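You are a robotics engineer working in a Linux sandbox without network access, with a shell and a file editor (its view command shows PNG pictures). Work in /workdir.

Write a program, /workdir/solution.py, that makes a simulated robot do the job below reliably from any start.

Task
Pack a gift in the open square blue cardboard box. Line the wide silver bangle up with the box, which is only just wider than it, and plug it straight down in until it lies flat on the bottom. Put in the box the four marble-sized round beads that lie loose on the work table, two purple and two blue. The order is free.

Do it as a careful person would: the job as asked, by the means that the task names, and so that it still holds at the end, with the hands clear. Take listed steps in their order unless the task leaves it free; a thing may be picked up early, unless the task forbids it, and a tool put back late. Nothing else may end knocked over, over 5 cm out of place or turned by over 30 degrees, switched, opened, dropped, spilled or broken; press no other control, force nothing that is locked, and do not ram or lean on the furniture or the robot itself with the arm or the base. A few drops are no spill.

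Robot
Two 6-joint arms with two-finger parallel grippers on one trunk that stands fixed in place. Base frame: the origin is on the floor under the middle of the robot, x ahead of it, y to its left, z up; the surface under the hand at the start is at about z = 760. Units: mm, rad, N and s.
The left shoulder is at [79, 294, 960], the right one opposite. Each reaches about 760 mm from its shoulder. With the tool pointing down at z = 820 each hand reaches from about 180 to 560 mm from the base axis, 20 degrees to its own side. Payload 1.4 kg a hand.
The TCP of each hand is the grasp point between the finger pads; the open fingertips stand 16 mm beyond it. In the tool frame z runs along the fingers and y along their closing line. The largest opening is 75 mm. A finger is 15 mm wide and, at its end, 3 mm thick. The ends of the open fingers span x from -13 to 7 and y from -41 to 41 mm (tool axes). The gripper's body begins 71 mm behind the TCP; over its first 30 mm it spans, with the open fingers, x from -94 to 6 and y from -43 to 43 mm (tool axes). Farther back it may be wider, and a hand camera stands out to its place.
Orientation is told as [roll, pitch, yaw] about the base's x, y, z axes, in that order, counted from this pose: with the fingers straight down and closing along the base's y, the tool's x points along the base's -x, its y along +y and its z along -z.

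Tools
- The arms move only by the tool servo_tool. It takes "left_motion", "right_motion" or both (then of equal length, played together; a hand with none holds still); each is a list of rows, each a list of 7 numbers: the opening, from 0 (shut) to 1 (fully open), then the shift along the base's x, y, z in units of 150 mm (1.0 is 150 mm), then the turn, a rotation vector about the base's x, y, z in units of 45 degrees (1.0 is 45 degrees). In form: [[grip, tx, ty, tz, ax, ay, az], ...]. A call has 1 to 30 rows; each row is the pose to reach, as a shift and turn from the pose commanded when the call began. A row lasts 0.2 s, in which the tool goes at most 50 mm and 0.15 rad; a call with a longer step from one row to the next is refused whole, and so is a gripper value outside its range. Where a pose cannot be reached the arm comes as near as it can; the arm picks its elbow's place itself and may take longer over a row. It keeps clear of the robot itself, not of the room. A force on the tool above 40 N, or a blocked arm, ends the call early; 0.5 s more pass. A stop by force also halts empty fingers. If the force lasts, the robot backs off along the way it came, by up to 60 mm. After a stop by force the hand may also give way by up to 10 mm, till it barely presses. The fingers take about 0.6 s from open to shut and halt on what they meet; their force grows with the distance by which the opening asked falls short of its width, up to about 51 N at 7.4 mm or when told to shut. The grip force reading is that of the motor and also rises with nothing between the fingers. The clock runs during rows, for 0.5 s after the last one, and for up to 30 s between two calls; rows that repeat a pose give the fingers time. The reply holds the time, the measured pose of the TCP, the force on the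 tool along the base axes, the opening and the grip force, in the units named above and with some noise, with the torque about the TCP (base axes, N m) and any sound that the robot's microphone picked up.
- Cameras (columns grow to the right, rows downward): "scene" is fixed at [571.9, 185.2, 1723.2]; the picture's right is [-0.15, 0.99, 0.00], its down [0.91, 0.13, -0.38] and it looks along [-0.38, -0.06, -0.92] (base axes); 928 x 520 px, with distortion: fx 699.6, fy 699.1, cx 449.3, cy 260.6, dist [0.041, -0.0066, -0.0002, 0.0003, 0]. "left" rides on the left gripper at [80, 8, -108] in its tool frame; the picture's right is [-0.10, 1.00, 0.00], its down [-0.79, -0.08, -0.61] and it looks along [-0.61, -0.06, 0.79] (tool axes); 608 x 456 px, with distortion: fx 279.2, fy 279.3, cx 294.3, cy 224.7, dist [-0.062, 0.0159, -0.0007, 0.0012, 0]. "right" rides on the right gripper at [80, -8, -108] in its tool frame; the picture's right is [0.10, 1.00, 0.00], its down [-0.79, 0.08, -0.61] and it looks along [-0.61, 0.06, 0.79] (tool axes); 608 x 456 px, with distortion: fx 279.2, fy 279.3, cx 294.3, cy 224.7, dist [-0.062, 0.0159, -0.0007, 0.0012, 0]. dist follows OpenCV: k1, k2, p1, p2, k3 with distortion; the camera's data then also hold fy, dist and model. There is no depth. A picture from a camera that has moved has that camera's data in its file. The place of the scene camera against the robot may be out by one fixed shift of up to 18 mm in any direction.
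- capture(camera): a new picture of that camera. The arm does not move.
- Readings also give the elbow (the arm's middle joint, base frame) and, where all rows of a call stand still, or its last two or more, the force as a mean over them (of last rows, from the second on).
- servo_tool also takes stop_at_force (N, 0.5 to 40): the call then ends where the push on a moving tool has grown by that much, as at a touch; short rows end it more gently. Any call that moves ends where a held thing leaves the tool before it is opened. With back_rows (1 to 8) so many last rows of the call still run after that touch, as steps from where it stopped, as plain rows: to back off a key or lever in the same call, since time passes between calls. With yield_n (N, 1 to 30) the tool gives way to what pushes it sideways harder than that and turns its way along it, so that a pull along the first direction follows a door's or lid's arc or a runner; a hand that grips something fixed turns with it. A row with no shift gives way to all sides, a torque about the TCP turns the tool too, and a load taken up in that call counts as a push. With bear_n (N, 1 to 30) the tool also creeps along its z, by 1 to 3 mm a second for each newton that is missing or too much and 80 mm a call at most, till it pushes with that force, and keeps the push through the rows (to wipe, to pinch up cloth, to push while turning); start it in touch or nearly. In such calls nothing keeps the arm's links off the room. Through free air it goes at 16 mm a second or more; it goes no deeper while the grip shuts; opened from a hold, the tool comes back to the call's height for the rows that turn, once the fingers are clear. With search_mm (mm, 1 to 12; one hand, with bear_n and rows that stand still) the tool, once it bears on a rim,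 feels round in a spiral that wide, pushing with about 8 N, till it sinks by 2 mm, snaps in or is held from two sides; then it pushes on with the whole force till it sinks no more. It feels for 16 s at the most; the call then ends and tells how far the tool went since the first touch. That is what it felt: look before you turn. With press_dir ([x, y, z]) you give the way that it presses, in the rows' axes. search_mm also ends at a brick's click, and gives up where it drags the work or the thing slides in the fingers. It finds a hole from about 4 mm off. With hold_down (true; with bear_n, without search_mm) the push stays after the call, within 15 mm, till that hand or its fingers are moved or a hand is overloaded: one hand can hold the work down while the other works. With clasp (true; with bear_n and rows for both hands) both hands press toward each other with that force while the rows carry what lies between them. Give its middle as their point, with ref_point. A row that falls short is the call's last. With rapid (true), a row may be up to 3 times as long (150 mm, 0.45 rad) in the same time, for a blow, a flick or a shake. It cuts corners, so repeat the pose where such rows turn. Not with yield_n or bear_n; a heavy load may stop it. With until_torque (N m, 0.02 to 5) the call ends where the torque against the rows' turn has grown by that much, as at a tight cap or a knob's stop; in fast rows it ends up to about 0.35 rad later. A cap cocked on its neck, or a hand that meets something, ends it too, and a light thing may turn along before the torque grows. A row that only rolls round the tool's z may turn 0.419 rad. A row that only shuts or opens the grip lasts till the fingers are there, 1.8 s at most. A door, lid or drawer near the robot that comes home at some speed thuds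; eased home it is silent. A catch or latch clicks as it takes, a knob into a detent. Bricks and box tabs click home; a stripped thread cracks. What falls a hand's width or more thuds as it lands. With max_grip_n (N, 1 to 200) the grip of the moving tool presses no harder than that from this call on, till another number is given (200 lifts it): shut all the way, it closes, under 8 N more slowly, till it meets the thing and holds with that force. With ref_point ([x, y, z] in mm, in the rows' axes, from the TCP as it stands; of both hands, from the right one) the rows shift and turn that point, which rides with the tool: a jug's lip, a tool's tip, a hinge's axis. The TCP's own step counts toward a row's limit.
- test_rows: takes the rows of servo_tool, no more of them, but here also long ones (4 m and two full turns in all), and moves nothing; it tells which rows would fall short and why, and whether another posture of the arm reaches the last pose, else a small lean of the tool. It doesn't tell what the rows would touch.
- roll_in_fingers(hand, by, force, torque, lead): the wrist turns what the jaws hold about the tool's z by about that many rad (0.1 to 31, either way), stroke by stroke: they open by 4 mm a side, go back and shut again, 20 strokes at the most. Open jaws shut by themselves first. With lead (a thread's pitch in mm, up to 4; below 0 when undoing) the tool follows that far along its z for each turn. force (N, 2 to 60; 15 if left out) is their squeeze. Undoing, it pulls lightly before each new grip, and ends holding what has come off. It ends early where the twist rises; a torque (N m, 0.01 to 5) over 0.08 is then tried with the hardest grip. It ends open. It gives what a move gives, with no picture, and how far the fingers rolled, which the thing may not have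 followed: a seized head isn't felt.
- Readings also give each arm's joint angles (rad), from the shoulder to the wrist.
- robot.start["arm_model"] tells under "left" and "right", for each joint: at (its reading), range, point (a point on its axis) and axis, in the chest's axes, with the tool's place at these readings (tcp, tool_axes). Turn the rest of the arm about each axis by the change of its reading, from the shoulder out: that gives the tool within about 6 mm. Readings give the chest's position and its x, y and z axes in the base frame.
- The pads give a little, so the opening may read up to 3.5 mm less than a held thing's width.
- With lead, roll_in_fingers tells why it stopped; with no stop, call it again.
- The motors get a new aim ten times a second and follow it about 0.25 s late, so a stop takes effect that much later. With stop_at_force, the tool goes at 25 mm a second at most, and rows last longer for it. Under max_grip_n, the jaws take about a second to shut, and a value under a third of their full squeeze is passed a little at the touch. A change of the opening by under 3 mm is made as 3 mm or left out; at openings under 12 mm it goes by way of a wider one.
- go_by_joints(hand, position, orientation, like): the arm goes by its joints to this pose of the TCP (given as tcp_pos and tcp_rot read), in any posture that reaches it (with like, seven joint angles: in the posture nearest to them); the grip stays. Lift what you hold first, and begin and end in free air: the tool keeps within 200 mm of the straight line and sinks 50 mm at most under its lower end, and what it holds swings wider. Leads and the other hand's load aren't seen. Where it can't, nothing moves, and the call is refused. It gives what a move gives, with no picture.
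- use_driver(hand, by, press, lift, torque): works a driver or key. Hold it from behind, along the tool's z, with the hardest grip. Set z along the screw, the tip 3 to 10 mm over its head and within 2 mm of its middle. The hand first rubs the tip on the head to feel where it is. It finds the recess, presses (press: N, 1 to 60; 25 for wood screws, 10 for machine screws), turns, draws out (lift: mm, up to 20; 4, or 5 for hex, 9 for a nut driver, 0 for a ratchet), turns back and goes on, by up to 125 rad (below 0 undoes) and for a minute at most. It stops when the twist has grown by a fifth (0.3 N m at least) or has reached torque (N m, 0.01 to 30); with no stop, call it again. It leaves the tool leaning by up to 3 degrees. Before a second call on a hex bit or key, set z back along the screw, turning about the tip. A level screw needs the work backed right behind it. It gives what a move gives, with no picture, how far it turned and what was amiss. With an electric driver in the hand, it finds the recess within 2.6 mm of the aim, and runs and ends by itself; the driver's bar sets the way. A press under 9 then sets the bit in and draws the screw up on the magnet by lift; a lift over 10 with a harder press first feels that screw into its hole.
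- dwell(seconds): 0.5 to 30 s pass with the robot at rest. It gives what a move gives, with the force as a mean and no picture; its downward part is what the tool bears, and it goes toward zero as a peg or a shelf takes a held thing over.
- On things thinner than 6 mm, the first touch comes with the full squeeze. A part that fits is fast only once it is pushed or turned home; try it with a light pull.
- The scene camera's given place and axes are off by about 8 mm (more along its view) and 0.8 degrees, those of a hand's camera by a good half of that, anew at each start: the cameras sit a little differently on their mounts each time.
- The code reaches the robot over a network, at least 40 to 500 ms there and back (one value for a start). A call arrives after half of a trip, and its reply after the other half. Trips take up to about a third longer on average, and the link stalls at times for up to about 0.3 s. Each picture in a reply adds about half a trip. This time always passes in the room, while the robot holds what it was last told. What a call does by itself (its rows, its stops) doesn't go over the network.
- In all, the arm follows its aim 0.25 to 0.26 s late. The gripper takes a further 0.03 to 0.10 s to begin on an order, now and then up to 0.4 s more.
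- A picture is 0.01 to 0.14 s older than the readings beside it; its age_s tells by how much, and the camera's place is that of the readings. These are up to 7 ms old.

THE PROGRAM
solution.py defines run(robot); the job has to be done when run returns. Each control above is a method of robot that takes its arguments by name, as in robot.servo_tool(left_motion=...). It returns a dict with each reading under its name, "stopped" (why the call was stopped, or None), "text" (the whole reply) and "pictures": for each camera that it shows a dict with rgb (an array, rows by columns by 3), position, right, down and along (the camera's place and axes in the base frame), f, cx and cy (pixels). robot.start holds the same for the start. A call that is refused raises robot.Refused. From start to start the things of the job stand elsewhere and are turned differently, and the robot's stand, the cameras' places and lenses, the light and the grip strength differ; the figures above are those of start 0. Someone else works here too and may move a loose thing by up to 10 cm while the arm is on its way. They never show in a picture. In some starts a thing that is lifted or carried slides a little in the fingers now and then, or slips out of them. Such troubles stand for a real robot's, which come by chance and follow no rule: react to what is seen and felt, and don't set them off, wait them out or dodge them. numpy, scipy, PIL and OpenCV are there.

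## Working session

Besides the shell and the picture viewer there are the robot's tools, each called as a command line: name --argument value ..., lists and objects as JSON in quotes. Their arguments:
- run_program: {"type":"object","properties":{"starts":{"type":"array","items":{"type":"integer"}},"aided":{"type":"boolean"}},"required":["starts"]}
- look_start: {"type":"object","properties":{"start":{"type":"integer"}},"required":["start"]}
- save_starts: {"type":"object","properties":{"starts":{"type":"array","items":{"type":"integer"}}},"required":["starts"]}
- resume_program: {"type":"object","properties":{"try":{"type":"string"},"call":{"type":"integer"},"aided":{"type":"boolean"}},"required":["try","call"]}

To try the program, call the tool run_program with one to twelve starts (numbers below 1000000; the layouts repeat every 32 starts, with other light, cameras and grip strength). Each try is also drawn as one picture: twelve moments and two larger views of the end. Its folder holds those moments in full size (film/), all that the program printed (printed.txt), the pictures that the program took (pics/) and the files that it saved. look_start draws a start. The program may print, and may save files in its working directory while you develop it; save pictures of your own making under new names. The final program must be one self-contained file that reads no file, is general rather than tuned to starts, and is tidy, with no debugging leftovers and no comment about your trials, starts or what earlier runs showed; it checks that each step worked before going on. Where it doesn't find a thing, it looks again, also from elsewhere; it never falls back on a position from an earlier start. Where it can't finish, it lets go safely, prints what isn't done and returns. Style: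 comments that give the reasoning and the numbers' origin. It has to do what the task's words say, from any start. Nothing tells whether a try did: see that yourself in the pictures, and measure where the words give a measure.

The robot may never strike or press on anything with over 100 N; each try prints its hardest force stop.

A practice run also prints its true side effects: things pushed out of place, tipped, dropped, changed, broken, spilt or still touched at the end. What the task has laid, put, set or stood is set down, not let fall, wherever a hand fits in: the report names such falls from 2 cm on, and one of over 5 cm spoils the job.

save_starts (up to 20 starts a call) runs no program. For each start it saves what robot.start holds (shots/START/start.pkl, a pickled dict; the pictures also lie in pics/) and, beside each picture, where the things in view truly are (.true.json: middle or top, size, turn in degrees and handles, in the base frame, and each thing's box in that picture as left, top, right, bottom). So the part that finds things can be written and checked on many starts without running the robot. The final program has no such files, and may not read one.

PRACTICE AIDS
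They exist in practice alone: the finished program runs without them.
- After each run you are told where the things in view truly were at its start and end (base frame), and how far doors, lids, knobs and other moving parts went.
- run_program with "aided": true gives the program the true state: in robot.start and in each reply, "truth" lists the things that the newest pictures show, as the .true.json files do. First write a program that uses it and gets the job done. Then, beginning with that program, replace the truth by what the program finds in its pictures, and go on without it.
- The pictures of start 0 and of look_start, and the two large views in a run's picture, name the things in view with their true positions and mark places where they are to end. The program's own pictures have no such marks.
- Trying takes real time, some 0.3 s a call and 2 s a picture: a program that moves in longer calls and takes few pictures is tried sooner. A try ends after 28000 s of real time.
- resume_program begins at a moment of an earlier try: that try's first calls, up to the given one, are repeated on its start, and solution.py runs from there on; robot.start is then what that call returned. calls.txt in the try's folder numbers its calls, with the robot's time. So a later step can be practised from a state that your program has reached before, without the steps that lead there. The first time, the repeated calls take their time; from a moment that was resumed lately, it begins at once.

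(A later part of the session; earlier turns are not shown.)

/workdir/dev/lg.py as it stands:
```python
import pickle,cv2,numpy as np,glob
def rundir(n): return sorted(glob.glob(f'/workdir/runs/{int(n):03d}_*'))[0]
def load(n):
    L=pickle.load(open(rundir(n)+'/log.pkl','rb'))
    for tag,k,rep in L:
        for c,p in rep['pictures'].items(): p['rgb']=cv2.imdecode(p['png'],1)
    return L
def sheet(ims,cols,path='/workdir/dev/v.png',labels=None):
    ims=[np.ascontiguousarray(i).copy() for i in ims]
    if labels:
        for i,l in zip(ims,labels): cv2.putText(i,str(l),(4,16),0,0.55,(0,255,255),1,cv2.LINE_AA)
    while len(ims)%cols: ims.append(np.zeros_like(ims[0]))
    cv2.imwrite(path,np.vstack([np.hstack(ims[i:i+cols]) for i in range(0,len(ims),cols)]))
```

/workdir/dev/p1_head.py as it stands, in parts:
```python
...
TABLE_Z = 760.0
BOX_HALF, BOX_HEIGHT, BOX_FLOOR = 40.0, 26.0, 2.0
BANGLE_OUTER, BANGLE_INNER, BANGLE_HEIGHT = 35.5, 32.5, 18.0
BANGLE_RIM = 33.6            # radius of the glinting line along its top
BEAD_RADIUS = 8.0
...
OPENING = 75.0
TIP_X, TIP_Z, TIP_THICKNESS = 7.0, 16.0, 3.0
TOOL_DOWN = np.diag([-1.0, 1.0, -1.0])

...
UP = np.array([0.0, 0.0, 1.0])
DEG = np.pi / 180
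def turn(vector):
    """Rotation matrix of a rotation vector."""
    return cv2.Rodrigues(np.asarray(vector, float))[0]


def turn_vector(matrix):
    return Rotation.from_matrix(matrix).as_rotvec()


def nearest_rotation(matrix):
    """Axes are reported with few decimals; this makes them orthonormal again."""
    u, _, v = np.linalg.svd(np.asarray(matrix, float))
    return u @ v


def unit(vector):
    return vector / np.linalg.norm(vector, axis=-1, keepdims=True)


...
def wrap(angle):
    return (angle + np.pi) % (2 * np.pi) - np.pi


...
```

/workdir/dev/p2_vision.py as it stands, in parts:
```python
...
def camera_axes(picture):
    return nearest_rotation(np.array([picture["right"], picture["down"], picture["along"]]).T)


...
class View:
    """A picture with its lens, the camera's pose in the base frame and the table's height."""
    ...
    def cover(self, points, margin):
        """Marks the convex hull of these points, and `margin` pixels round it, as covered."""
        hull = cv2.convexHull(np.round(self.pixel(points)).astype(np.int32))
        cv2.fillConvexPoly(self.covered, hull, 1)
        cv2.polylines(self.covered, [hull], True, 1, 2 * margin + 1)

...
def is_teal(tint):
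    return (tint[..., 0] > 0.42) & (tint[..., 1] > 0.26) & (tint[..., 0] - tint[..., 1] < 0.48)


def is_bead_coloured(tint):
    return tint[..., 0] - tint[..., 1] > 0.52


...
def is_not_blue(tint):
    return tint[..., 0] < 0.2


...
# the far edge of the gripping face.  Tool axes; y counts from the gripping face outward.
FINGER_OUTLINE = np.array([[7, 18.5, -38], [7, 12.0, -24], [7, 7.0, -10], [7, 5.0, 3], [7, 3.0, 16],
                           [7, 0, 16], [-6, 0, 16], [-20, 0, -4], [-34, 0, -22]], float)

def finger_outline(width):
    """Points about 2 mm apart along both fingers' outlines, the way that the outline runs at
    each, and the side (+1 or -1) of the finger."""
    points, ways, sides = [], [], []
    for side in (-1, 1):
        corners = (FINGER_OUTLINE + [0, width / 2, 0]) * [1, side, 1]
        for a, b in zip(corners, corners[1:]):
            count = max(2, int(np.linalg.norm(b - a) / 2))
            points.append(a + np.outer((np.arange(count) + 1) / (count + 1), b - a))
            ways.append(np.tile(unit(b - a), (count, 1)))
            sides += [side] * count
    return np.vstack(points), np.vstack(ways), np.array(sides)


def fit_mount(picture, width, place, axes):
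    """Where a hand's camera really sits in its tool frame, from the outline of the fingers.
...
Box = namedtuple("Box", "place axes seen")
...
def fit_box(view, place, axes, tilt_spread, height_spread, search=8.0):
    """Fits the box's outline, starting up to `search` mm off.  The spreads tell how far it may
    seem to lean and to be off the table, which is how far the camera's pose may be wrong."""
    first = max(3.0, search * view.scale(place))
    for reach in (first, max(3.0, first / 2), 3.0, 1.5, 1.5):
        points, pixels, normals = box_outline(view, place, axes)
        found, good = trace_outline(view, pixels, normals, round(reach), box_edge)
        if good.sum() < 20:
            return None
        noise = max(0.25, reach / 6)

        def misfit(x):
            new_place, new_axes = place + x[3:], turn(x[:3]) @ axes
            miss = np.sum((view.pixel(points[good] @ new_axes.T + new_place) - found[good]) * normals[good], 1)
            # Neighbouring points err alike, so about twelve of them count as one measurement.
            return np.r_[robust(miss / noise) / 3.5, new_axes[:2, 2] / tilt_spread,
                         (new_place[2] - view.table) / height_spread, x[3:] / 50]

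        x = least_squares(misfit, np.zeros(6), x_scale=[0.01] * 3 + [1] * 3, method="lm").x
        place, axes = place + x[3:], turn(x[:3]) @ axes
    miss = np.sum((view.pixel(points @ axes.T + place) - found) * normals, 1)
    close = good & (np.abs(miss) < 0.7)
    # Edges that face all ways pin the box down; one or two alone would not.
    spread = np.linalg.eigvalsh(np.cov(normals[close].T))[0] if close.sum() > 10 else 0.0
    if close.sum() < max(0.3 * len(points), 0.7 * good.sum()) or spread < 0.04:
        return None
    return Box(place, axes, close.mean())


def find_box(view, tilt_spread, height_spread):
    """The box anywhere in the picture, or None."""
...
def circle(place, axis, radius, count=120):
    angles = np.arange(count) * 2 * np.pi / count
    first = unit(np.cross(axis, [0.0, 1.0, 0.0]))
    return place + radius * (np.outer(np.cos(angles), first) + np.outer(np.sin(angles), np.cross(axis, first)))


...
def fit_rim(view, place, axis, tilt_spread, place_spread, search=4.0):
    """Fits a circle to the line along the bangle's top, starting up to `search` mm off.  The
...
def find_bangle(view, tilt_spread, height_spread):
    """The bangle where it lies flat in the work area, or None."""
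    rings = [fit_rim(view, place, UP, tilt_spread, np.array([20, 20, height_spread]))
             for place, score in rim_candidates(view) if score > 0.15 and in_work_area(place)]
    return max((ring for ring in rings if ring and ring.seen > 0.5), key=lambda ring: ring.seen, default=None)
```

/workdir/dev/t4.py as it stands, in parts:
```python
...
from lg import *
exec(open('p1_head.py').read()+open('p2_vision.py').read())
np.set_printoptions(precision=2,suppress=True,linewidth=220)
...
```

View /workdir/start0/pics/000_scene.png

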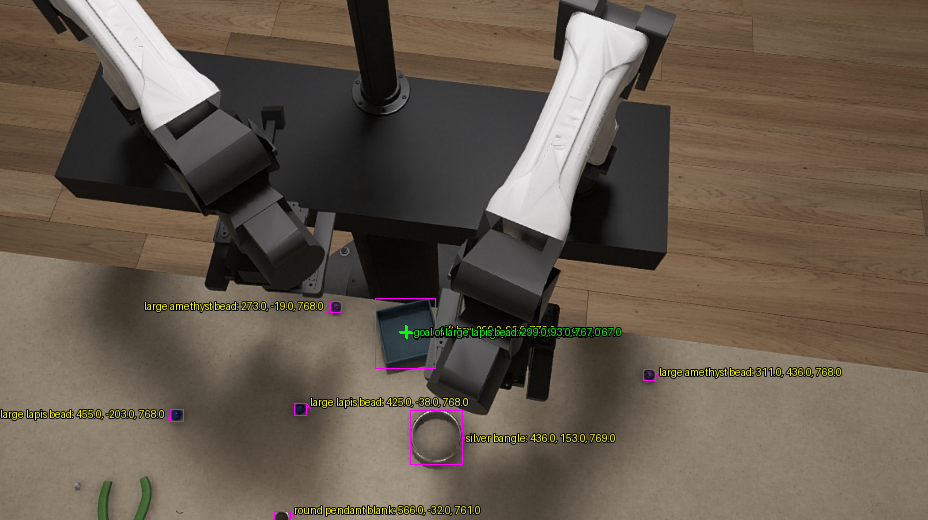

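View /workdir/start0/pics/000_left.png

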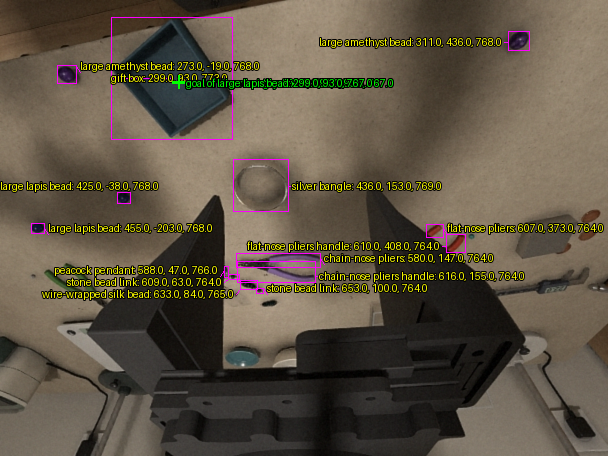

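```bash
cd /workdir; ls runs/003_start4 runs/003_start4/pics | head -40; python3 -c "
import pickle,json
s=pickle.load(open('shots/0/start.pkl','rb'))
print([k for k in s]); print(json.dumps(s['arm_model']['left']))
print(json.dumps(json.load(open('shots/0/pics/000_scene.true.json')))[:2500])
"
```

```text
runs/003_start4:
calls.txt
film
film.png
log.pkl
pics
printed.txt
solution.py

runs/003_start4/pics:
000_left.json
000_left.png
000_right.json
000_right.png
000_scene.json
000_scene.png
003_left.json
003_left.png
006_left.json
006_left.png
008_left.json
008_left.png
010_left.json
010_left.png
013_left.json
013_left.png
015_left.json
015_left.png
017_left.json
017_left.png
020_left.json
020_left.png
022_left.json
022_left.png
025_left.json
025_left.png
027_left.json
027_left.png
029_left.json
029_left.png
['stopped', 'text', 't', 'left_tcp_pos', 'left_tcp_rot', 'left_force', 'left_ft_torque', 'left_width', 'left_grasp_force', 'left_joint angles', 'left_elbow', 'right_tcp_pos', 'right_tcp_rot', 'right_force', 'right_ft_torque', 'right_width', 'right_grasp_force', 'right_joint angles', 'right_elbow', 'chest position', 'chest axes', 'pictures', 'arm_model']
{"at": [0.27786, 0.22061, 0.0, 1.58965, 1.33081, 1.57848, 0.27559], "range": [[-2.58309, 3.01942], [-1.53589, 2.05949], [0.0, 0.0], [0.03491, 3.05433], [-1.53589, 1.53589], [0.03491, 3.10669], [-2.05949, 2.05949]], "point": [[60.0, 300.0, -40.9], [79.2, 294.5, 0.0], [79.2, 294.5, 0.0], [134.8, 278.7, 257.6], [377.3, 209.5, 257.8], [415.4, 198.7, 183.8], [377.5, 209.7, 148.5]], "axis": [[0.0, 0.0, -1.0], [0.2742, 0.9617, 0.0], [0.0, 0.0, 0.0], [0.2742, 0.9617, 0.0], [0.2742, 0.9617, 0.0], [0.9617, -0.2742, 0.0006], [-0.0027, -0.0072, 1.0]], "slides": [false, false, false, false, false, false, false], "tcp": [333.8, 210.8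, 17.4], "tool_axes": [[-1.0, 0.0022, -0.0027], [0.0022, 1.0, 0.0072], [0.0027, 0.0072, -1.0]]}
{"time_s": 0.0, "things": [{"name": "silver bangle", "centre": [436.0, 153.0, 769.0], "size": [71.0, 71.0, 18.0], "yaw": 56.0, "tilt": 0, "foot_top_z": [760.0, 778.0], "box": [410, 410, 462, 464]}, {"name": "gift box", "centre": [299.0, 93.0, 773.0], "size": [80.0, 80.0, 26.0], "yaw": -158.0, "tilt": 0, "foot_top_z": [760.0, 786.0], "box": [375, 298, 435, 368]}, {"name": "large amethyst bead", "centre": [273.0, -19.0, 768.0], "size": [16.0, 16.0, 16.0], "yaw": 113.0, "tilt": 0, "foot_top_z": [760.0, 776.0], "box": [330, 301, 341, 312]}, {"name": "large amethyst bead", "centre": [311.0, 436.0, 768.0], "size": [16.0, 16.0, 16.0], "yaw": -63.0, "tilt": 0, "foot_top_z": [760.0, 776.0], "box": [643, 369, 655, 380]}, {"name": "large lapis bead", "centre": [455.0, -203.0, 768.0], "size": [16.0, 16.0, 16.0], "yaw": 22.0, "tilt": 0, "foot_top_z": [760.0, 776.0], "box": [170, 409, 183, 421]}, {"name": "large lapis bead", "centre": [425.0, -38.0, 768.0], "size": [16.0, 16.0, 16.0], "yaw": -152.0, "tilt": 0, "foot_top_z": [760.0, 776.0], "box": [294, 403, 306, 415]}, {"name": "chain-nose pliers", "centre": [580.0, 147.0, 764.0], "size": [138.0, 22.0, 9.0], "yaw": -90.0, "tilt": 0, "foot_top_z": [760.0, 769.0]}, {"name": "chain-nose pliers handle", "centre": [616.0, 155.0, 764.0], "moves": "turns", "axis": [0.0, 0.0, 1.0], "pivot": [585.0, 109.0, 764.0], "now": -0.0, "shut_open": [17.0, 0.0]}, {"name": "peacock pendant", "centre": [588.0, 47.0, 766.0], "size": [22.0, 38.0, 11.0], "yaw": -90.0, "tilt": 0, "foot_top_z": [760.0, 771.0]}, {"name": "round pendant blank", "centre": [566.0, -32.0, 761.0], "size": [20.0, 20.0, 2.0], "yaw": -90.0, "tilt": 0, "foot_top_z": [760.0, 762.0], "box": [274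, 511, 290, 527]}, {"name": "flat-nose pliers", "centre": [607.0, 373.0, 764.0], "size": [138.0, 22.0, 9.0], "yaw": -18.0, "tilt": 0, "foot_top_z": [760.0, 769.0]}, {"name": "stone bead link", "centre": [609.0, 63.0, 764.0], "size": [22.0, 8.0, 8.0], "yaw": 90.0, "tilt": 10, "foot_top_z": [758.0, 770.0]}, {"name": "wire-wrapped silk bead", "centre": [633.0, 84.0, 765.0], "size": [36.0, 11.0, 10.0], "yaw": -128.0, "tilt": 1, "foot_top_z": [759.0, 771.0]}, {"name": "stone bead link", "centre": [609.0, 32.0, 764.0], "size": [22.0, 8.0, 8.0], "yaw": -90.0, "tilt": 1, "foot_top_z": [760.0, 768.0]}, {"name": "stone bead link", "centre": [653.0, 100.0, 764.0], "size": [22.0, 8.0, 8.0], "yaw": 45.0, "tilt": 0, "foot_top_z": [760.0, 768.0]}, {"name": "flat-nose pliers handle", "centre": [610.
```

```bash
cd /workdir/dev; cat > t6.py <<'E'
from lg import *
from kin0 import Kin
from vis0 import R2rv,ortho
from base import rpy2R
np.set_printoptions(precision=2,suppress=True,linewidth=220)
L=load(4); st=L[0][2]
R=[r for t,k,r in L if t.startswith('j') and not r['pictures']]
print(np.array([r['right_joint angles'] for r in R]).std(0)*1000, np.array([r['right_tcp_pos'] for r in R]).std(0), np.array([r['right_tcp_rot'] for r in R]).std(0)*1000, np.std([r['right_width'] for r in R]))
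print(R[3]['left_joint angles'],R[3]['left_tcp_pos'],R[3]['left_tcp_rot'],R[3]['left_width'])
print(R[3]['text'])
p=st['pictures']['left']; print({k:v for k,v in p.items() if k not in('rgb','png')})
for n in (2,3):
  for t,k,r in load(n):
    if 'test' in t or 'fall short' in r.get('text',''): print(t,{k:v for k,v in r.items() if k not in ('pictures','truth')}.keys(), r['text'][:700]); 
E
python3 t6.py | cut -c1-900 | head -40; grep -n "test_rows" ../runs/*/solution.py | head; grep -n -i "short" ../runs/*/printed.txt | cut -c1-500 | head -5
```

```text
[0.46 0.   0.   0.   0.   0.   0.  ] [0.04 0.   0.04] [0.   0.   0.64] 1.4210854715202004e-14
[0.471, 0.499, 0.0, 1.721, 0.75, 1.653, 0.449] [396.6, 122.9, 847.3] [-0.002, -0.192, -0.016] 74.9
t: 33.2
left_tcp_pos: [396.6, 122.9, 847.3]
left_tcp_rot: [-0.002, -0.192, -0.016]
left_force: [6.2, -3.2, -0.2]
left_ft_torque: [0.01, 0.06, 0.04]
left_width: 74.9
left_grasp_force: 0.2
left_joint angles: [0.471, 0.499, 0.0, 1.721, 0.75, 1.653, 0.449]
left_elbow: [189.9, 233.9, 1192.1]
right_tcp_pos: [298.9, -298.9, 948.2]
right_tcp_rot: [0.005, 0.0, 0.011]
right_force: [-0.2, -0.6, -1.2]
right_ft_torque: [0.05, -0.02, 0.05]
right_width: 74.9
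right_grasp_force: 0.0
right_joint angles: [0.003, 0.051, 0.0, 1.901, 1.19, 1.566, -0.007]
right_elbow: [93.1, -300.1, 1224.0]
left joints allow a turn about the tool's z of: [2.618, -1.571]
chest position: [-0.1, -0.1, 960.0]
chest axes: [[1.0, 0.0, 0.0], [0.0, 1.0, 0.0], [0.0, 0.0, 1.0]]
{'position': array([ 212.9,  167.4, 1106.8]), 'right': array([0.1, 1. , 0. ]), 'down': array([ 0.8 , -0.08,  0.6 ]), 'along': array([ 0.6 , -0.06, -0.8 ]), 'f': 279.2, 'cx': 294.3, 'cy': 224.7, 'fy': 279.3, 'dist': array([-0.06,  0.02, -0.  ,  0.  ,  0.  ]), 'model': 'radial', 'age_s': 0.032}
../runs/002_start0/solution.py:56:        print(robot.test_rows(left_motion=[[1,1,0,0,0,0,0],[1,2,0,0,0,0,0]]))
../runs/002_start0/printed.txt:54:{'stopped': None, 'text': 'left hand would fall short: row 1, 2 (row 1: joint 4 at its end (1 is at the shoulder); short by 10.0 mm and 0.0 rad; no clear posture reaches the last pose from here)', 'left hand would fall short': 'row 1, 2 (row 1: joint 4 at its end (1 is at the shoulder); short by 10.0 mm and 0.0 rad; no clear posture reaches the last pose from here)', 'truth': [{'name': 'silver bangle', 'centre': [436.0, 153.0, 769.0], 'size': [71.0, 71.0, 18.0],
```

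```bash
cd /workdir/dev; python3 - <<'E'
s=open('p2_vision.py').read()
a=s.index('FINGER_OUTLINE = np.array'); b=s.index('def finger_outline')
s=s[:a]+'''FINGER_OUTLINE = np.array([[7.6, 18.2, -38], [7.4, 12.5, -24], [7.3, 7.5, -11.4], [7.1, 5.05, 3], [7, 2.9, 16],
                           [7, 0, 16], [-4.6, 0, 16], [-21.8, 0.2, -4], [-38, 1.5, -22]])


'''+s[b:]
open('p2_vision.py','w').write(s)
E
cat > p3_arm.py <<'E'


# -------------------------------------------------------------------------------------- arms

class Setback(Exception):
    """A step did not work out; the job goes on from a fresh look at the table."""


def hand_axes(heading, tilt):
    """Tool axes whose fingers lean by `tilt` toward `heading`; the closing line is level."""
    return turn(UP * heading) @ turn([0.0, -tilt, 0.0]) @ TOOL_DOWN


def finger_section(width, side, z):
    """Corners of a finger's cross-section at `z` along the tool."""
    thickness = np.interp(z, FINGER_OUTLINE[:5, 2], FINGER_OUTLINE[:5, 1])
    far = TIP_X - TIP_WIDTH - FINGER_FLARE * (TIP_Z - z)
    return np.array([[x, side * (width / 2 + y), z]
                     for x, y in ((TIP_X, 0), (TIP_X, thickness), (far, TIP_THICKNESS), (far, 0))])


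class Chain:
    """An arm's six joints, from the robot's own model of it."""

    def __init__(self, start, side):
        model = start["arm_model"][side]
        chest, frame = np.array(start["chest position"]), nearest_rotation(np.transpose(start["chest axes"]))
        self.used = np.any(model["axis"], axis=1)
        self.rest, self.limits = np.array(model["at"])[self.used], np.array(model["range"])[self.used]
        self.pivots = np.array(model["point"])[self.used] @ frame.T + chest
        self.hinges = unit(np.array(model["axis"])[self.used] @ frame.T)
        self.place = frame @ model["tcp"] + chest
        self.axes = frame @ nearest_rotation(np.transpose(model["tool_axes"]))

    def swing(self, joints):
        """How far the first joint has turned the arm's plane."""
        return turn(self.hinges[0] * (joints[0] - self.rest[0]))

    def forward(self, joints, lean):
        """The tool's place, axes and Jacobian.  `lean` is the turn from its axes as read to its
        true ones; that comes from the joints, so it swings with the arm's plane."""
        rotation, shift, hinges, pivots = np.eye(3), np.zeros(3), [], []
        for hinge, pivot, angle in zip(self.hinges, self.pivots, joints - self.rest):
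            hinges.append(rotation @ hinge)
            pivots.append(rotation @ pivot + shift)
            rotation = rotation @ turn(hinge * angle)
            shift = pivots[-1] - rotation @ pivot
        place = rotation @ self.place + shift
        jacobian = np.hstack([np.cross(hinges, place - np.array(pivots)), hinges]).T
        return place, turn(self.swing(joints) @ lean) @ rotation @ self.axes, jacobian

    def solve(self, place, axes, lean, joints):
        """The joints for a pose, searched from `joints`, and the miss (1 rad counts as 200 mm)."""
        weights = np.repeat([1.0, 200.0], 3)
        for _ in range(25):
            now_place, now_axes, jacobian = self.forward(joints, lean)
            miss = np.r_[place - now_place, turn_vector(axes @ now_axes.T)] * weights
            if np.abs(miss).max() < 0.02:
                break
            jacobian = jacobian * weights[:, None]
            step = np.linalg.solve(jacobian.T @ jacobian + 25 * np.eye(6), jacobian.T @ miss)
            joints = np.clip(joints + step * min(1.0, 0.4 / np.abs(step).max()), *self.limits.T)
        return joints, np.abs(miss).max()


AS_READ = np.zeros(3)
# Friction holds each joint until its command is about this far ahead (rad).  These are on the
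# low side of the joints' dead bands: too little falls short, but too much would overshoot.
DEAD_BAND = np.array([3.0, 12.0, 6.0, 7.0, 5.5, 6.5]) / 1000
ROW_TIME, ROW_SHIFT, ROW_TURN, MOST_ROWS = 0.2, 150.0, 45 * DEG, 30


class Arm:
    """One arm with its gripper and camera.  Its poses are the readings, turned by `lean`."""

    def __init__(self, robot, side):
        self.robot, self.side = robot, side
        self.chain = Chain(robot.start, side)
        self.lean = AS_READ
        self.levelled = False
        self.table = TABLE_Z                 # the table's height by this arm's readings, where it last looked
        self.table_at_box = TABLE_Z
        self.slack = np.zeros(6)             # how far each joint's command is ahead of the joint
        self.opening = OPENING               # as asked; `width` is as read
        self.read(robot.start)
        picture = robot.start["pictures"][side]
        self.mount = self.nominal_mount = (self.axes.T @ (picture["position"] - self.place),
                                           self.axes.T @ camera_axes(picture))
        self.mount_fits = []
        self.refine_mount(picture)

    def read(self, reply):
        # The joints are told to 1 mrad, which is 0.5 mm; the TCP's place is told finer.
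        joints = np.array(reply[f"{self.side}_joint angles"])[self.chain.used]
        axes = self.chain.forward(joints, AS_READ)[1]
        self.joints = self.chain.solve(np.array(reply[f"{self.side}_tcp_pos"]), axes, AS_READ, joints)[0]
        self.place, self.axes, _ = self.chain.forward(self.joints, self.lean)
        self.width = reply[f"{self.side}_width"]

    def point(self, in_tool):
        return in_tool @ self.axes.T + self.place

    def bearing(self, place):
        """The direction from the arm's first joint to a place."""
        return np.arctan2(*(place - self.chain.pivots[0])[1::-1])

    def can_reach(self, place, axes):
        """With 0.1 rad to spare in each joint, and the elbow short of its stretched pose."""
        joints = self.chain.rest.copy()
        joints[0] += self.chain.hinges[0, 2] * wrap(self.bearing(place) - self.bearing(self.chain.place))
        joints, miss = self.chain.solve(place, axes, self.lean, joints)
        low, high = self.chain.limits.T
        return miss < 0.5 and np.all((joints > low + 0.1) & (joints < high - 0.1)) and joints[2] > 0.85

    def is_clear(self, place, axes):
        """Whether the robot itself leaves room for this pose."""
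        row = self.row(self.joints, self.chain.solve(place, axes, self.lean, self.joints)[0])
        return f"{self.side} hand would fall short" not in self.robot.test_rows(**{f"{self.side}_motion": [row]})

    def row(self, begin, end):
        (place, axes, _), (new_place, new_axes, _) = (self.chain.forward(q, AS_READ) for q in (begin, end))
        return np.r_[self.opening / OPENING, (new_place - place) / ROW_SHIFT,
                     turn_vector(new_axes @ axes.T) / ROW_TURN].tolist()

    def path(self, place, axes, speed):
        """One pose a row along a straight line, eased in and out over two rows.  The hand's yaw
        counts from the arm's bearing, so that the wrist never takes the way past its end."""
        angles = [Rotation.from_matrix(a @ TOOL_DOWN).as_euler("xyz") for a in (self.axes, axes)]
        for each, where in zip(angles, (self.place, place)):
            each[2] = wrap(each[2] - self.bearing(where))
        swing = abs(self.bearing(place) - self.bearing(self.place)) + np.linalg.norm(angles[1] - angles[0])
        count = np.ceil(max(np.linalg.norm(place - self.place) / (speed * ROW_TIME), swing / 0.12))
        steps = np.convolve(np.ones(int(np.clip(count, 1, MOST_ROWS - 2))), np.ones(3 if count > 2 else 2))
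        for share in np.cumsum(steps) / steps.sum():
            where = self.place + share * (place - self.place)
            between = angles[0] + share * (angles[1] - angles[0]) + UP * self.bearing(where)
            yield where, Rotation.from_euler("xyz", between).as_matrix() @ TOOL_DOWN

    def move(self, place, axes, speed=200.0, **options):
        """Moves the TCP on a straight line.  Returns why the robot stopped early, or None.

        A joint that turns back first has to cross its dead band, worth up to 10 mm at the hand.
        So each joint's command is led by that band in the way that the joint is to go."""
        joints, rows = self.joints, []
        begin = joints + self.slack
        for pose in self.path(place, axes, speed):
            previous, joints = joints, self.chain.solve(*pose, self.lean, joints)[0]
            self.slack = np.clip(self.slack + 12 * (joints - previous), -DEAD_BAND, DEAD_BAND)
            rows.append(self.row(begin, joints + self.slack))
        return self.send(rows, **options)

    def send(self, rows, **options):
        try:
            reply = self.robot.servo_tool(**{f"{self.side}_motion": rows}, **options)
        except self.robot.Refused as refusal:
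            raise Setback(f"the {self.side} arm refused a move: {refusal}") from refusal
        self.read(reply)
        if reply["stopped"]:
            self.slack = np.zeros(6)         # a stop sets the command back to the tool
        return reply["stopped"]

    def go(self, place, axes, speed=200.0, within=4.0):
        """Moves through free air, and on until the readings are `within` mm of the aim."""
        for _ in range(4):
            stopped = self.move(place, axes, speed)
            if stopped:
                raise Setback(f"the {self.side} arm was stopped: {stopped}")
            if np.linalg.norm(self.place - place) < within:
                return
        if np.linalg.norm(self.place - place) > 12:
            raise Setback(f"the {self.side} arm can't get to {place.round()}")

    def set_opening(self, opening, **options):
        self.opening = opening
        self.send([[opening / OPENING] + [0.0] * 6], **options)

    def refine_mount(self, picture):
        """Wide open fingers are the best ruler for the camera's mount; the median of a few
        pictures keeps a dark background in one of them from spoiling it."""
        place, axes = self.nominal_mount
        if self.width > OPENING - 2 and len(self.mount_fits) < 5:
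            new_place, new_axes, seen = fit_mount(picture, self.width, place, axes)
            if seen > 0.5:
                self.mount_fits.append(np.r_[new_place - place, turn_vector(new_axes @ axes.T)])
                change = np.median(self.mount_fits, 0)
                self.mount = place + change[:3], turn(change[3:]) @ axes

    def look(self):
        picture = self.robot.capture(camera=self.side)["pictures"][self.side]
        self.refine_mount(picture)
        return self.view(picture)

    def view(self, picture):
        view = View(picture, self.point(self.mount[0]), self.axes @ self.mount[1], self.table)
        for side in (-1, 1):
            for ends in ((16, 3), (3, -11), (-11, -38), (-38, -60)):
                view.cover(self.point(np.vstack([finger_section(self.width, side, z) for z in ends])), 2)
        view.cover(self.point(np.array([[x, y, -71] for x in (-94, 6) for y in (-60, 60)])), 4)
        return view

    def level_by(self, box):
        """The box stands flat, so whatever lean it shows is the error of this arm's readings.
        Takes that out, and returns the box as the arm now sees it."""
        change = turn(np.cross(box.axes[:, 2], UP))
        self.lean = self.lean + self.chain.swing(self.joints).T @ turn_vector(change)
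        self.axes = self.chain.forward(self.joints, self.lean)[1]
        box = Box(self.place + change @ (box.place - self.place), change @ box.axes, box.seen)
        self.table = self.table_at_box = box.place[2]
        self.levelled = True
        return box
E
python3 - <<'E'
s=open('/workdir/dev/p1_head.py').read()
s=s.replace("TIP_X, TIP_Z, TIP_THICKNESS = 7.0, 16.0, 3.0\n","TIP_X, TIP_Z, TIP_WIDTH, TIP_THICKNESS = 7.0, 16.0, 11.6, 3.0\nFINGER_FLARE = 0.87          # how much wider a finger gets for each mm from its tip\n")
open('/workdir/dev/p1_head.py','w').write(s)
E
cat > trace.py <<'E'


# ---- dev tracing
import pickle as _pk, time as _tm
np.set_printoptions(precision=1, suppress=True, linewidth=200)
_LOG = []
_OUT = []
def _say(*a):
    _OUT.append(' '.join(str(x) for x in a))
_print = print
def print(*a):
    _say('##', *a); _print(*a)
class _Robot:
    def __init__(s, r):
        s._r = r; s.start = r.start; s.Refused = r.Refused; s.n = 0; s.last = r.start; s.truth = None
        _LOG.append(('start', _pack(r.start)))
    def __getattr__(s, name):
        def call(**k):
            rep = getattr(s._r, name)(**k); s.n += 1
            if name != 'test_rows': _LOG.append((name, s.n, {a: b for a, b in k.items()}, _pack(rep)))
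            if name == 'servo_tool': s.last = rep
            if name == 'test_rows': _say(f'[{s.n}] test', rep['text'][:150])
            if name == 'capture':
                _say(f'[{s.n}] capture', k['camera']); rep['pictures'][k['camera']]['n'] = s.n; s.truth = rep.get('truth')
            return rep
        return call
def _pack(rep):
    rep = dict(rep)
    rep['pictures'] = {c: {k: v for k, v in p.items() if k != 'rgb'} for c, p in rep.get('pictures', {}).items()}
    return rep
_VIEWS = []
_vinit = View.__init__
def _view_init(s, picture, *a, **k):
    _vinit(s, picture, *a, **k); s.n = picture.get('n', 0); s.pic = {k: v for k, v in picture.items() if k != 'rgb'}; s.found = []; s.info = {}
    _VIEWS.append(s)
    for v in _VIEWS[:-6]: v.image = v.light = v.tint = None
View.__init__ = _view_init
def _wrap(name):
    f = globals()[name]
    def g(view, *a, **k):
        t = _tm.process_time(); _wrap.depth += 1
        try: r = f(view, *a, **k)
        finally: _wrap.depth -= 1
        if _wrap.depth == 0:
            for x in (r if isinstance(r, list) else [r]):
                if x is not None: view.found.append((type(x).__name__, tuple(x)))
            def d(x):
                if x is None: return 'None'
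                if isinstance(x, Box): return f'Box {x.place} yaw {np.degrees(np.arctan2(x.axes[1,0],x.axes[0,0]))%90:.1f} lean {x.axes[:2,2]/DEG} {x.seen:.2f}'
                if isinstance(x, Ring): return f'Ring {x.place} lean {x.axis[:2]/DEG} {x.seen:.2f}'
                return f'Bead {x.place} {x.by_size} {x.seen:.2f}'
            _say(f'     {name}', ' | '.join(d(x) for x in (r if isinstance(r, list) else [r])), f'({_tm.process_time()-t:.1f}s)')
        return r
    globals()[name] = g
_wrap.depth = 0
for _n in ('fit_box', 'find_box', 'fit_rim', 'find_bangle', 'find_beads'): _wrap(_n)
_aview = Arm.view
def _arm_view(s, picture):
    v = _aview(s, picture); v.info = dict(side=s.side, place=s.place, axes=s.axes, width=s.width, mount=s.mount, lean=s.lean, joints=s.joints); return v
Arm.view = _arm_view
_move, _open = Arm.move, Arm.set_opening
def _arm_move(s, place, axes, speed=200.0, **k):
    d = place - s.place; r = _move(s, place, axes, speed, **k); L = s.robot.last
    _say(f'[{s.robot.n}] t={L["t"]:.0f} {s.side[0]} to', place, 'rpy', Rotation.from_matrix(axes @ TOOL_DOWN).as_euler('xyz') / DEG, 'd', d, 'err', s.place - place, turn_vector(s.axes @ axes.T) / DEG, 'F', L[s.side + '_force'], 'w', s.width, (r or '')[:200], L.get('sound', ''))
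    return r
def _arm_open(s, opening, **k):
    p = s.place; _open(s, opening, **k); L = s.robot.last
    _say(f'[{s.robot.n}] t={L["t"]:.0f} {s.side[0]} opening {opening:.0f} -> {s.width} force', L[s.side + '_grasp_force'], 'moved', s.place - p, 'F', L[s.side + '_force'], L['stopped'] or '', L.get('sound', ''))
Arm.move, Arm.set_opening = _arm_move, _arm_open
_run = run
def run(robot):
    try: _run(_Robot(robot))
    except Exception:
        import traceback; _say(traceback.format_exc()); _print(traceback.format_exc()[-600:])
    finally:
        open('trace.txt', 'w').write('\n'.join(_OUT) + '\n')
        _pk.dump(dict(log=_LOG, views=[dict(n=v.n, pic=v.pic, place=v.place, axes=v.axes, table=v.table, found=v.found, info=v.info, covered=cv2.imencode('.png', v.covered)[1]) for v in _VIEWS if v.found or v.info or v.size[0] > 700]), open('trace.pkl', 'wb'))
E
cat > x1.py <<'E'

def run(robot):
    L,R=Arm(robot,'left'),Arm(robot,'right')
    v=View(robot.start['pictures']['scene'])
    box=find_box(v,DEG,10); ring=find_bangle(v,DEG,10)
    R.go(np.array([240,-515,950.]),hand_axes(-50*DEG,0))
    a=L
    for k in range(2):
        a.go(box.place+UP*(90-15*k),hand_axes(a.bearing(box.place),20*DEG))
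        box=a.level_by(find_box(a.look(),(1.5 if a.levelled else 5)*DEG,15))
    tilt=20*DEG
    hd=np.arctan2(box.axes[1,0],box.axes[0,0])+45*DEG
    hd=min((hd+k*np.pi/2 for k in range(4)),key=lambda h:abs(wrap(h-a.bearing(box.place))))
    d=5/(np.sin(tilt)+np.cos(tilt))
    pinch=np.array([TIP_X-5,0,TIP_Z-(5-5*np.sin(tilt))/np.cos(tilt)])
    side=-1
    ax=hand_axes(a.bearing(ring.place),tilt)
    def aim(ring,rise): return ring.place+UP*(rise-9)-ax[:,1]*side*34-ax@pinch
    a.go(aim(ring,65),ax)
    ring=find_bangle(a.look(),1.5*DEG,12); a.table=ring.place[2]-18
    a.set_opening(34)
    for rise in (24,24,0,0):
        a.go(aim(ring,rise),ax,60,1.0)
        ring=fit_rim(a.look(),ring.place,UP,1.5*DEG,np.array([6,6,4.]))
        _say('   off',aim(ring,rise)-a.place)
    a.set_opening(0)
    held=(a.axes.T@(ring.place-a.place),a.axes.T@UP)
    def see(v,search=4.):
        r=fit_rim(v,a.point(held[0]),a.axes@held[1],5*DEG,np.array([3,3,3.]),search)
        h=(a.axes.T@(r.place-a.place),a.axes.T@r.axis); _say('   held',h[0],h[1]/DEG)
        return h
    held=see(a.look())
    for dz in (15,25):
        a.go(a.place+UP*dz,ax,60,2)
        held=see(a.look())
    ax=hand_axes(hd,tilt); ax=turn(np.cross(ax@held[1],UP))@ax
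    def over(rise): return box.place+UP*(rise+18)-ax@held[0]
    for rise in (44,44,32,32):
        a.go(over(rise),ax,100,1.0)
        v=a.look(); held=see(v)
        top=circle(a.point(held[0]),a.axes@held[1],BANGLE_RIM,24); low=top-a.axes@held[1]*18
        for i in range(24): v.cover(np.array([top[i],top[i-1],low[i],low[i-1]]),5)
        b=fit_box(v,box.place,box.axes,1.5*DEG,5)
        if b: box=a.level_by(b)
        _say('   off',over(rise)-a.place)
    a.go(over(32),ax,100,0.7)
    a.move(over(0),ax,20,stop_at_force=8)
    v=a.look(); see(v); fit_box(v,box.place,box.axes,1.5*DEG,5)
    robot.capture(camera='scene')
    a.set_opening(8); a.look()
    a.go(a.place+UP*40,a.axes,40); a.look()
    a.set_opening(75)
    for t in (20,0):
        a.go(box.place+UP*70,hand_axes(hd,t*DEG)); v=a.look(); find_box(v,1.5*DEG,5); fit_rim(v,box.place+UP*20,UP,DEG,np.array([2,2,2.]))
    a.go(np.array([240,515,950.]),hand_axes(50*DEG,0))
    v=View(robot.capture(camera='scene')['pictures']['scene']); b=find_box(v,DEG,10); fit_rim(v,b.place+UP*20,UP,DEG,np.array([2,2,2.]))
E
cat p1_head.py p2_vision.py p3_arm.py x1.py trace.py > ../solution.py; python3 -c "exec(open('../solution.py').read())"
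```

```text
(no output)
```

run_program --starts '[0]' --aided true

```text
start 0: the program ran to its end; ended at 6 s after 1 calls; force stops 0; side effects: none; picture: runs/005_start0/film.png
truly, at the start (base frame, mm): silver bangle middle [436.0, 153.0, 769.0], turned 56.0 degrees; gift box middle [299.0, 93.0, 773.0], turned -158.0 degrees; large amethyst bead middle [273.0, -19.0, 768.0], turned 113.0 degrees; large amethyst bead middle [311.0, 436.0, 768.0], turned -63.0 degrees; large lapis bead middle [455.0, -203.0, 768.0], turned 22.0 degrees; large lapis bead middle [425.0, -38.0, 768.0], turned -152.0 degrees; chain-nose pliers middle [580.0, 147.0, 764.0], turned -90.0 degrees; chain-nose pliers handle middle [616.0, 155.0, 764.0], turned to -0.0 degrees (shut 17.0, open 0.0); peacock pendant middle [588.0, 47.0, 766.0], turned -90.0 degrees; round pendant blank middle [566.0, -32.0, 761.0], turned -90.0 degrees; flat-nose pliers middle [607.0, 373.0, 764.0], turned -18.0 degrees; stone bead link middle [609.0, 63.0, 764.0], turned 90.0 degrees; wire-wrapped silk bead middle [633.0, 84.0, 765.0], turned -128.0 degrees; stone bead link middle [609.0, 32.0, 764.0], turned -90.0 degrees; stone bead link middle [653.0, 100.0, 764.0], turned 45.0 degrees; flat-nose pliers handle middle [610.0, 408.0, 764.0], turned to -0.0 degrees (shut 17.0, open 0.0)
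truly, at the end (base frame, mm): silver bangle middle [436.0, 153.0, 769.0], turned 56.0 degrees; gift box middle [299.0, 93.0, 773.0], turned -158.0 degrees; large amethyst bead middle [273.0, -19.0, 768.0], turned 113.0 degrees; large amethyst bead middle [311.0, 436.0, 768.0], turned -63.0 degrees; large lapis bead middle [455.0, -203.0, 768.0], turned 22.0 degrees; large lapis bead middle [425.0, -38.0, 768.0], turned -152.0 degrees; chain-nose pliers middle [580.0, 147.0, 764.0], turned -90.0 degrees; chain-nose pliers handle middle [616.0, 155.0, 764.0], turned to -0.0 degrees (shut 17.0, open 0.0); peacock pendant middle [588.0, 47.0, 766.0], turned -90.0 degrees; flat-nose pliers middle [607.0, 373.0, 764.0], turned -18.0 degrees; stone bead link middle [609.0, 63.0, 764.0], turned 90.0 degrees; leather polishing block middle [570.0, -480.0, 772.0], turned -20.0 degrees; wire-wrapped silk bead middle [633.0, 84.0, 765.0], turned -128.0 degrees; round pendant blank middle [566.0, -32.0, 761.0], turned -90.0 degrees; stone bead link middle [653.0, 100.0, 764.0], turned 45.0 degrees; flat-nose pliers handle middle [610.0, 408.0, 764.0], turned to -0.0 degrees (shut 17.0, open 0.0)
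truly, parts that move: chain-nose pliers handle turns from 17 (shut) to 0 (open) degrees: -0 at the start, -0 to -0 on the way, -0 at the end; flat-nose pliers handle turns from 17 (shut) to 0 (open) degrees: -0 at the start, -0 to -0 on the way, -0 at the end
Traceback (most recent call last):
  File "solution.py", line 852, in run
    try: _run(_Robot(robot))
         ~~~~^^^^^^^^^^^^^^^
  File "solution.py", line 733, in run
    a.go(box.place+UP*(90-15*k),hand_axes(a.bearing(box.place),20*DEG))
         ^^^^^^^^^
AttributeError: 'NoneType' object has no attribute 'place'
```

```bash
cd /workdir/dev; cat ../runs/005_start0/trace.txt | head; python3 t1.py 0 1 2 3 4 5 6 7 8 9 10 11 12 13 14 15 | grep " s " | cut -c1-190
```

```text
     find_box None (0.1s)
     find_bangle Ring [432.5 145.7 761.4] lean [-0.3 -0.1] 0.70 (0.5s)
[1] t=6 r to [ 240. -515.  950.] rpy [  0.   0. -50.] d [ -27.  -462.6  -26.8] err [-2.   1.8 -2.4] [0.5 0.3 0.1] F [-2.3, 3.7, -1.4] w 75.0  
Traceback (most recent call last):
  File "solution.py", line 852, in run
    try: _run(_Robot(robot))
         ~~~~^^^^^^^^^^^^^^^
  File "solution.py", line 733, in run
    a.go(box.place+UP*(90-15*k),hand_axes(a.bearing(box.place),20*DEG))
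         ^^^^^^^^^
0 s box MISS | ring [ -3.5  -7.3 -16.6] 0.70 (0.63 0.39) | beads 4/4 5:0.99:0.90 12:1.00:0.98 4:1.04:1.00 1:1.02:1.00 0.9s
1 s box [  0.2 -10.5 -11.2] 0.98 | ring [ -3.9 -10.8 -26.1] 0.99 (0.72 0.31) | beads 4/4 2:1.00:1.00 3:1.01:0.81 4:1.02:0.90 11:1.05:0.65 0.8s
2 s box [ -3.5 -18.9 -11.3] 0.95 | ring MISS (0.51 0.20) | beads 4/4 14:0.99:0.94 12:1.00:0.98 13:1.02:1.00 16:1.07:0.96 0.8s
3 s box [ -9.  -21.2 -16.9] 0.92 | ring [ -7.5 -17.1 -16.9] 0.63 (0.64 0.35) | beads 4/4 18:1.02:1.00 19:0.98:0.94 20:0.96:0.85 23:0.99:0.85 0.8s
4 s box [17.5  7.9 -2.4] 0.63 | ring [17.1  8.  -5.7] 0.80 (0.65 0.40) | beads 4/4 19:1.02:1.00 19:1.00:0.98 19:1.04:0.92 19:1.01:0.96 0.7s
5 s box [ 3.6 -2.1 -6.1] 0.99 | ring [  7.4  -2.5 -10.8] 0.68 (0.53 0.38) | beads 4/4 7:1.00:1.00 3:1.00:1.00 1:1.01:1.00 1:0.99:1.00 0.7s
6 s box [-5.1  8.8 -3.2] 0.99 | ring [-7.6 10.8 -7.1] 0.72 (0.69 0.22) | beads 4/4 8:1.03:1.00 10:0.98:0.94 10:1.00:1.00 13:0.99:0.69 0.9s
7 s box [-11.6  -5.   -3.1] 1.00 | ring [-9.3 -4.7 -7.1] 0.67 (0.53 0.38) | beads 4/4 14:0.99:1.00 14:1.00:1.00 14:0.97:1.00 14:0.99:1.00 0.8s
8 s box [  7.   14.8 -16.3] 1.00 | ring [ 18.9  23.2 -21.1] 0.70 (0.70 0.18) | beads 4/4 36:1.01:0.83 34:1.01:0.98 31:1.05:1.00 29:1.04:0.85 0.8s
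9 s box [  8.9  -4.1 -12.9] 0.98 | ring [ 10.6  -2.5 -18.3] 0.77 (0.60 0.40) | beads 4/4 33:1.03:0.85 20:1.04:0.85 15:1.00:0.85 10:1.03:0.71 0.8s
10 s box [ 2.5  8.5 -8.7] 0.80 | ring [ 2.3  8.5 -6.7] 0.87 (0.72 0.38) | beads 4/4 12:1.01:0.71 13:1.00:0.90 12:1.02:1.00 8:1.00:0.83 0.8s
11 s box [-13.6   2.5 -11.5] 0.89 | ring [-14.5  -1.  -13.3] 0.62 (0.54 0.37) | beads 4/4 16:0.99:0.94 18:1.01:1.00 17:1.00:1.00 15:1.01:1.00 0.8s
12 s box [19.2 16.5 -2.2] 0.95 | ring [18.3 18.5 -2. ] 0.88 (0.64 0.29) | beads 4/4 29:0.99:0.94 25:1.02:0.90 25:0.99:0.94 25:1.00:1.00 0.7s
13 s box [8.  5.9 3.9] 0.89 | ring [12.1  7.4 -5.1] 0.71 (0.67 0.38) | beads 4/4 8:1.00:0.85 11:0.98:0.85 9:0.97:0.96 9:1.00:1.00 0.9s
14 s box [  6.8 -29.2 -12.9] 0.72 | ring [  6.9 -29.5 -15.9] 0.72 (0.69 0.41) | beads 4/4 24:1.00:0.96 24:1.01:0.92 26:1.02:0.98 30:1.01:0.83 0.9s
15 s box [-17.2  -5.1 -12.6] 0.74 | ring [-12.8  -5.6 -19.8] 0.65 (0.62 0.41) | beads 4/4 19:1.02:0.98 16:1.05:0.94 18:1.06:0.98 18:1.01:0.94 0.8s
```

```bash
cd /workdir/dev; cat > t7.py <<'E'
import pickle,json,sys,time
from lg import sheet
exec(open('p1_head.py').read()+open('p2_vision.py').read())
np.set_printoptions(precision=1,suppress=True,linewidth=220)
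ims=[]
for i in map(int,sys.argv[1:]):
    s=pickle.load(open(f'../shots/{i}/start.pkl','rb'))
    T=json.load(open(f'../shots/{i}/pics/000_scene.true.json'))['things']
    t=[t for t in T if 'gift' in t['name']][0]; v=View(s['pictures']['scene'])
    x0,y0=(t['box'][0]+t['box'][2])//2-50,(t['box'][1]+t['box'][3])//2-50
    crop=lambda im:cv2.resize(np.ascontiguousarray(im[y0:y0+100,x0:x0+100]),None,fx=4,fy=4,interpolation=cv2.INTER_NEAREST)
    ims+=[crop((255*(v.image[...,::-1]/255)**.6).astype(np.uint8)),crop((np.dstack([is_teal(v.tint),is_not_blue(v.tint),is_bead_coloured(v.tint)])*255).astype(np.uint8))]
sheet(ims,4)
E
python3 t7.py 0 4 14 15
```

```text
(no output)
```

View /workdir/dev/v.png

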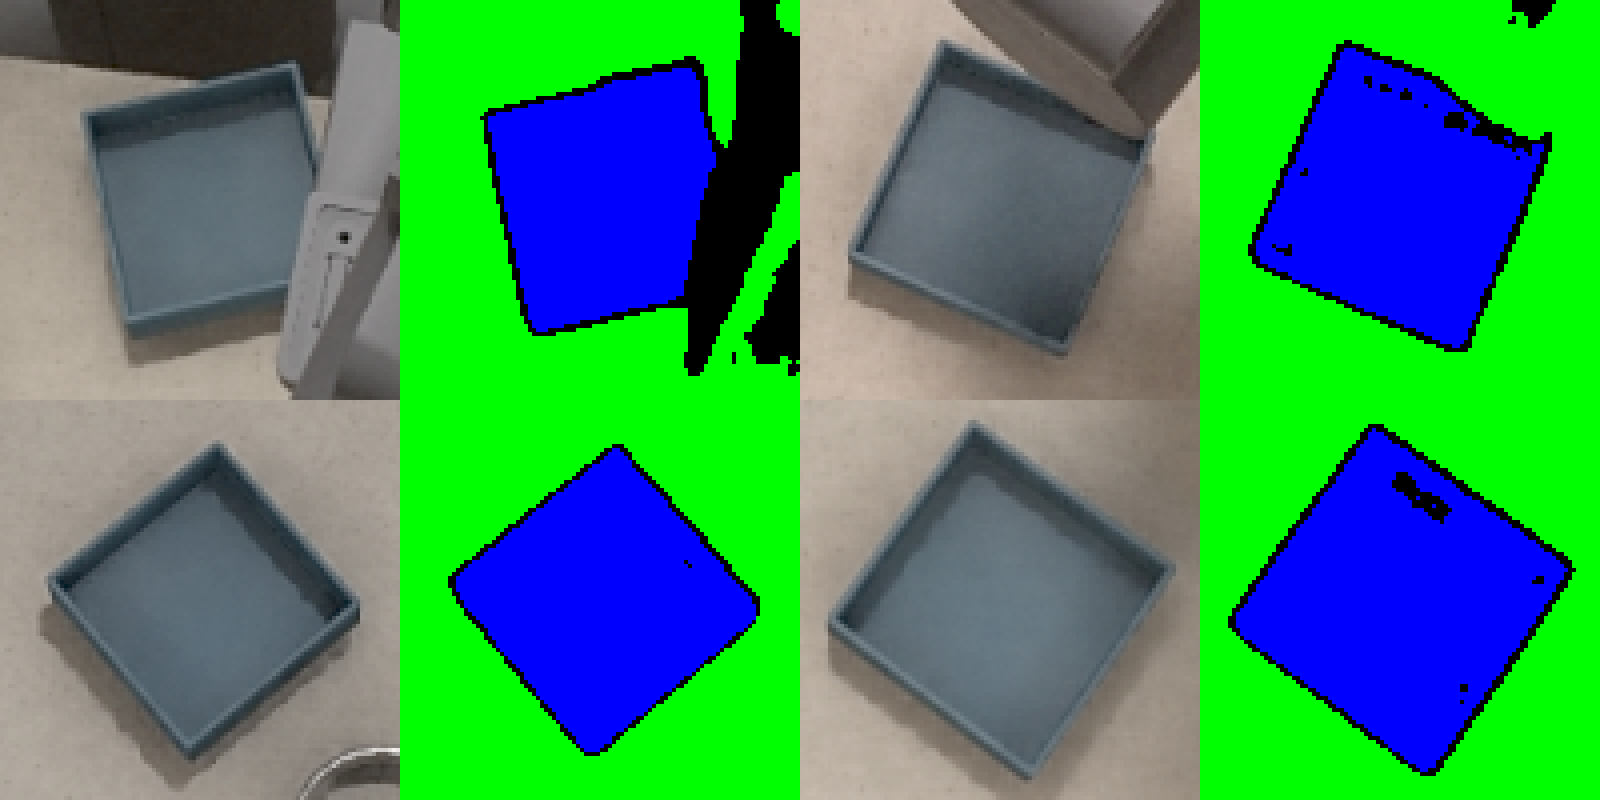

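```bash
cd /workdir/dev; sed -i 's/BOX_HALF, BOX_HEIGHT, BOX_FLOOR = 40.0,/BOX_HALF, BOX_HEIGHT, BOX_FLOOR = 39.7,/; s/BANGLE_RIM = 33.6/BANGLE_RIM = 33.3/' p1_head.py; sed -i 's/close = good \& (np.abs(miss) < 0.7)/close = good \& (np.abs(miss) < 1.0)/; s/0.7 \* good.sum())/0.6 * good.sum())/' p2_vision.py; python3 t1.py 0 2 4 14 | cut -c1-190; cat p1_head.py p2_vision.py p3_arm.py x1.py trace.py > ../solution.py
```

```text
0 s box [ 0.4 -6.4 -2. ] 0.67 | ring [ -2.7  -7.2 -10.7] 0.74 (0.63 0.39) | beads 4/4 5:0.99:0.90 12:1.00:0.98 4:1.04:1.00 1:1.02:1.00 0.8s
0 l box [-1.9 -0.9  2.4] 0.99 | ring [-2.3  4.3 -4.1] 0.60 (0.53 0.28) | beads 4/4 17:1.00:1.00 5:1.02:1.00 6:1.02:1.00 14:1.01:1.00 0.7s
0 r box [ -7.3 -21.2   0.6] 0.91 | ring [233.2 100.6   4.5] 0.58 (0.30 0.26) | beads 3/3 21:1.00:1.00 28:1.02:1.00 32:0.99:0.90 0.7s
2 s box [ -0.8 -16.5  -6.9] 0.95 | ring MISS (0.52 0.20) | beads 4/4 14:0.99:0.94 12:1.00:0.98 13:1.02:1.00 16:1.07:0.96 0.8s
2 l box MISS | ring [ 21.  -17.9  -5.9] 0.60 (0.50 0.29) | beads 4/4 30:1.05:1.00 76:0.92:0.96 65:0.91:1.00 98:0.89:1.00 0.6s
2 r box MISS | ring [-2.2 -6.7 -7.5] 0.58 (0.47 0.25) | beads 2/2 4:1.06:1.00 9:1.05:1.00 0.6s
4 s box [18.3  8.   2.8] 0.66 | ring [18.2  7.2  1.2] 0.80 (0.64 0.40) | beads 4/4 19:1.02:1.00 19:1.00:0.98 19:1.04:0.92 19:1.01:0.96 0.8s
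4 l box [ 2.1 -9.6  5.5] 1.00 | ring [ -0.6 -10.3   9.3] 0.72 (0.52 0.26) | beads 3/3 10:0.98:1.00 18:0.97:0.92 18:0.98:0.96 0.7s
4 r box [ 7.5 23.7  6.3] 0.68 | ring [ 1.8 16.5 16.1] 0.54 (0.55 0.31) | beads 3/4 28:1.06:1.00 22:1.01:1.00 22:1.00:1.00 0.7s
14 s box [  7.5 -28.2  -8.4] 0.74 | ring [  7.7 -29.  -10.6] 0.74 (0.69 0.41) | beads 4/4 24:1.00:0.96 24:1.01:0.92 26:1.02:0.98 30:1.01:0.83 0.8s
14 l box [  7.7 -12.6   6.6] 0.95 | ring MISS (0.28 0.25) | beads 0/1  0.7s
14 r box [-16.7  -0.9  -5. ] 0.90 | ring MISS (0.50 0.25) | beads 4/4 17:0.99:1.00 7:0.98:0.98 7:1.00:1.00 35:1.00:0.98 0.8s
```

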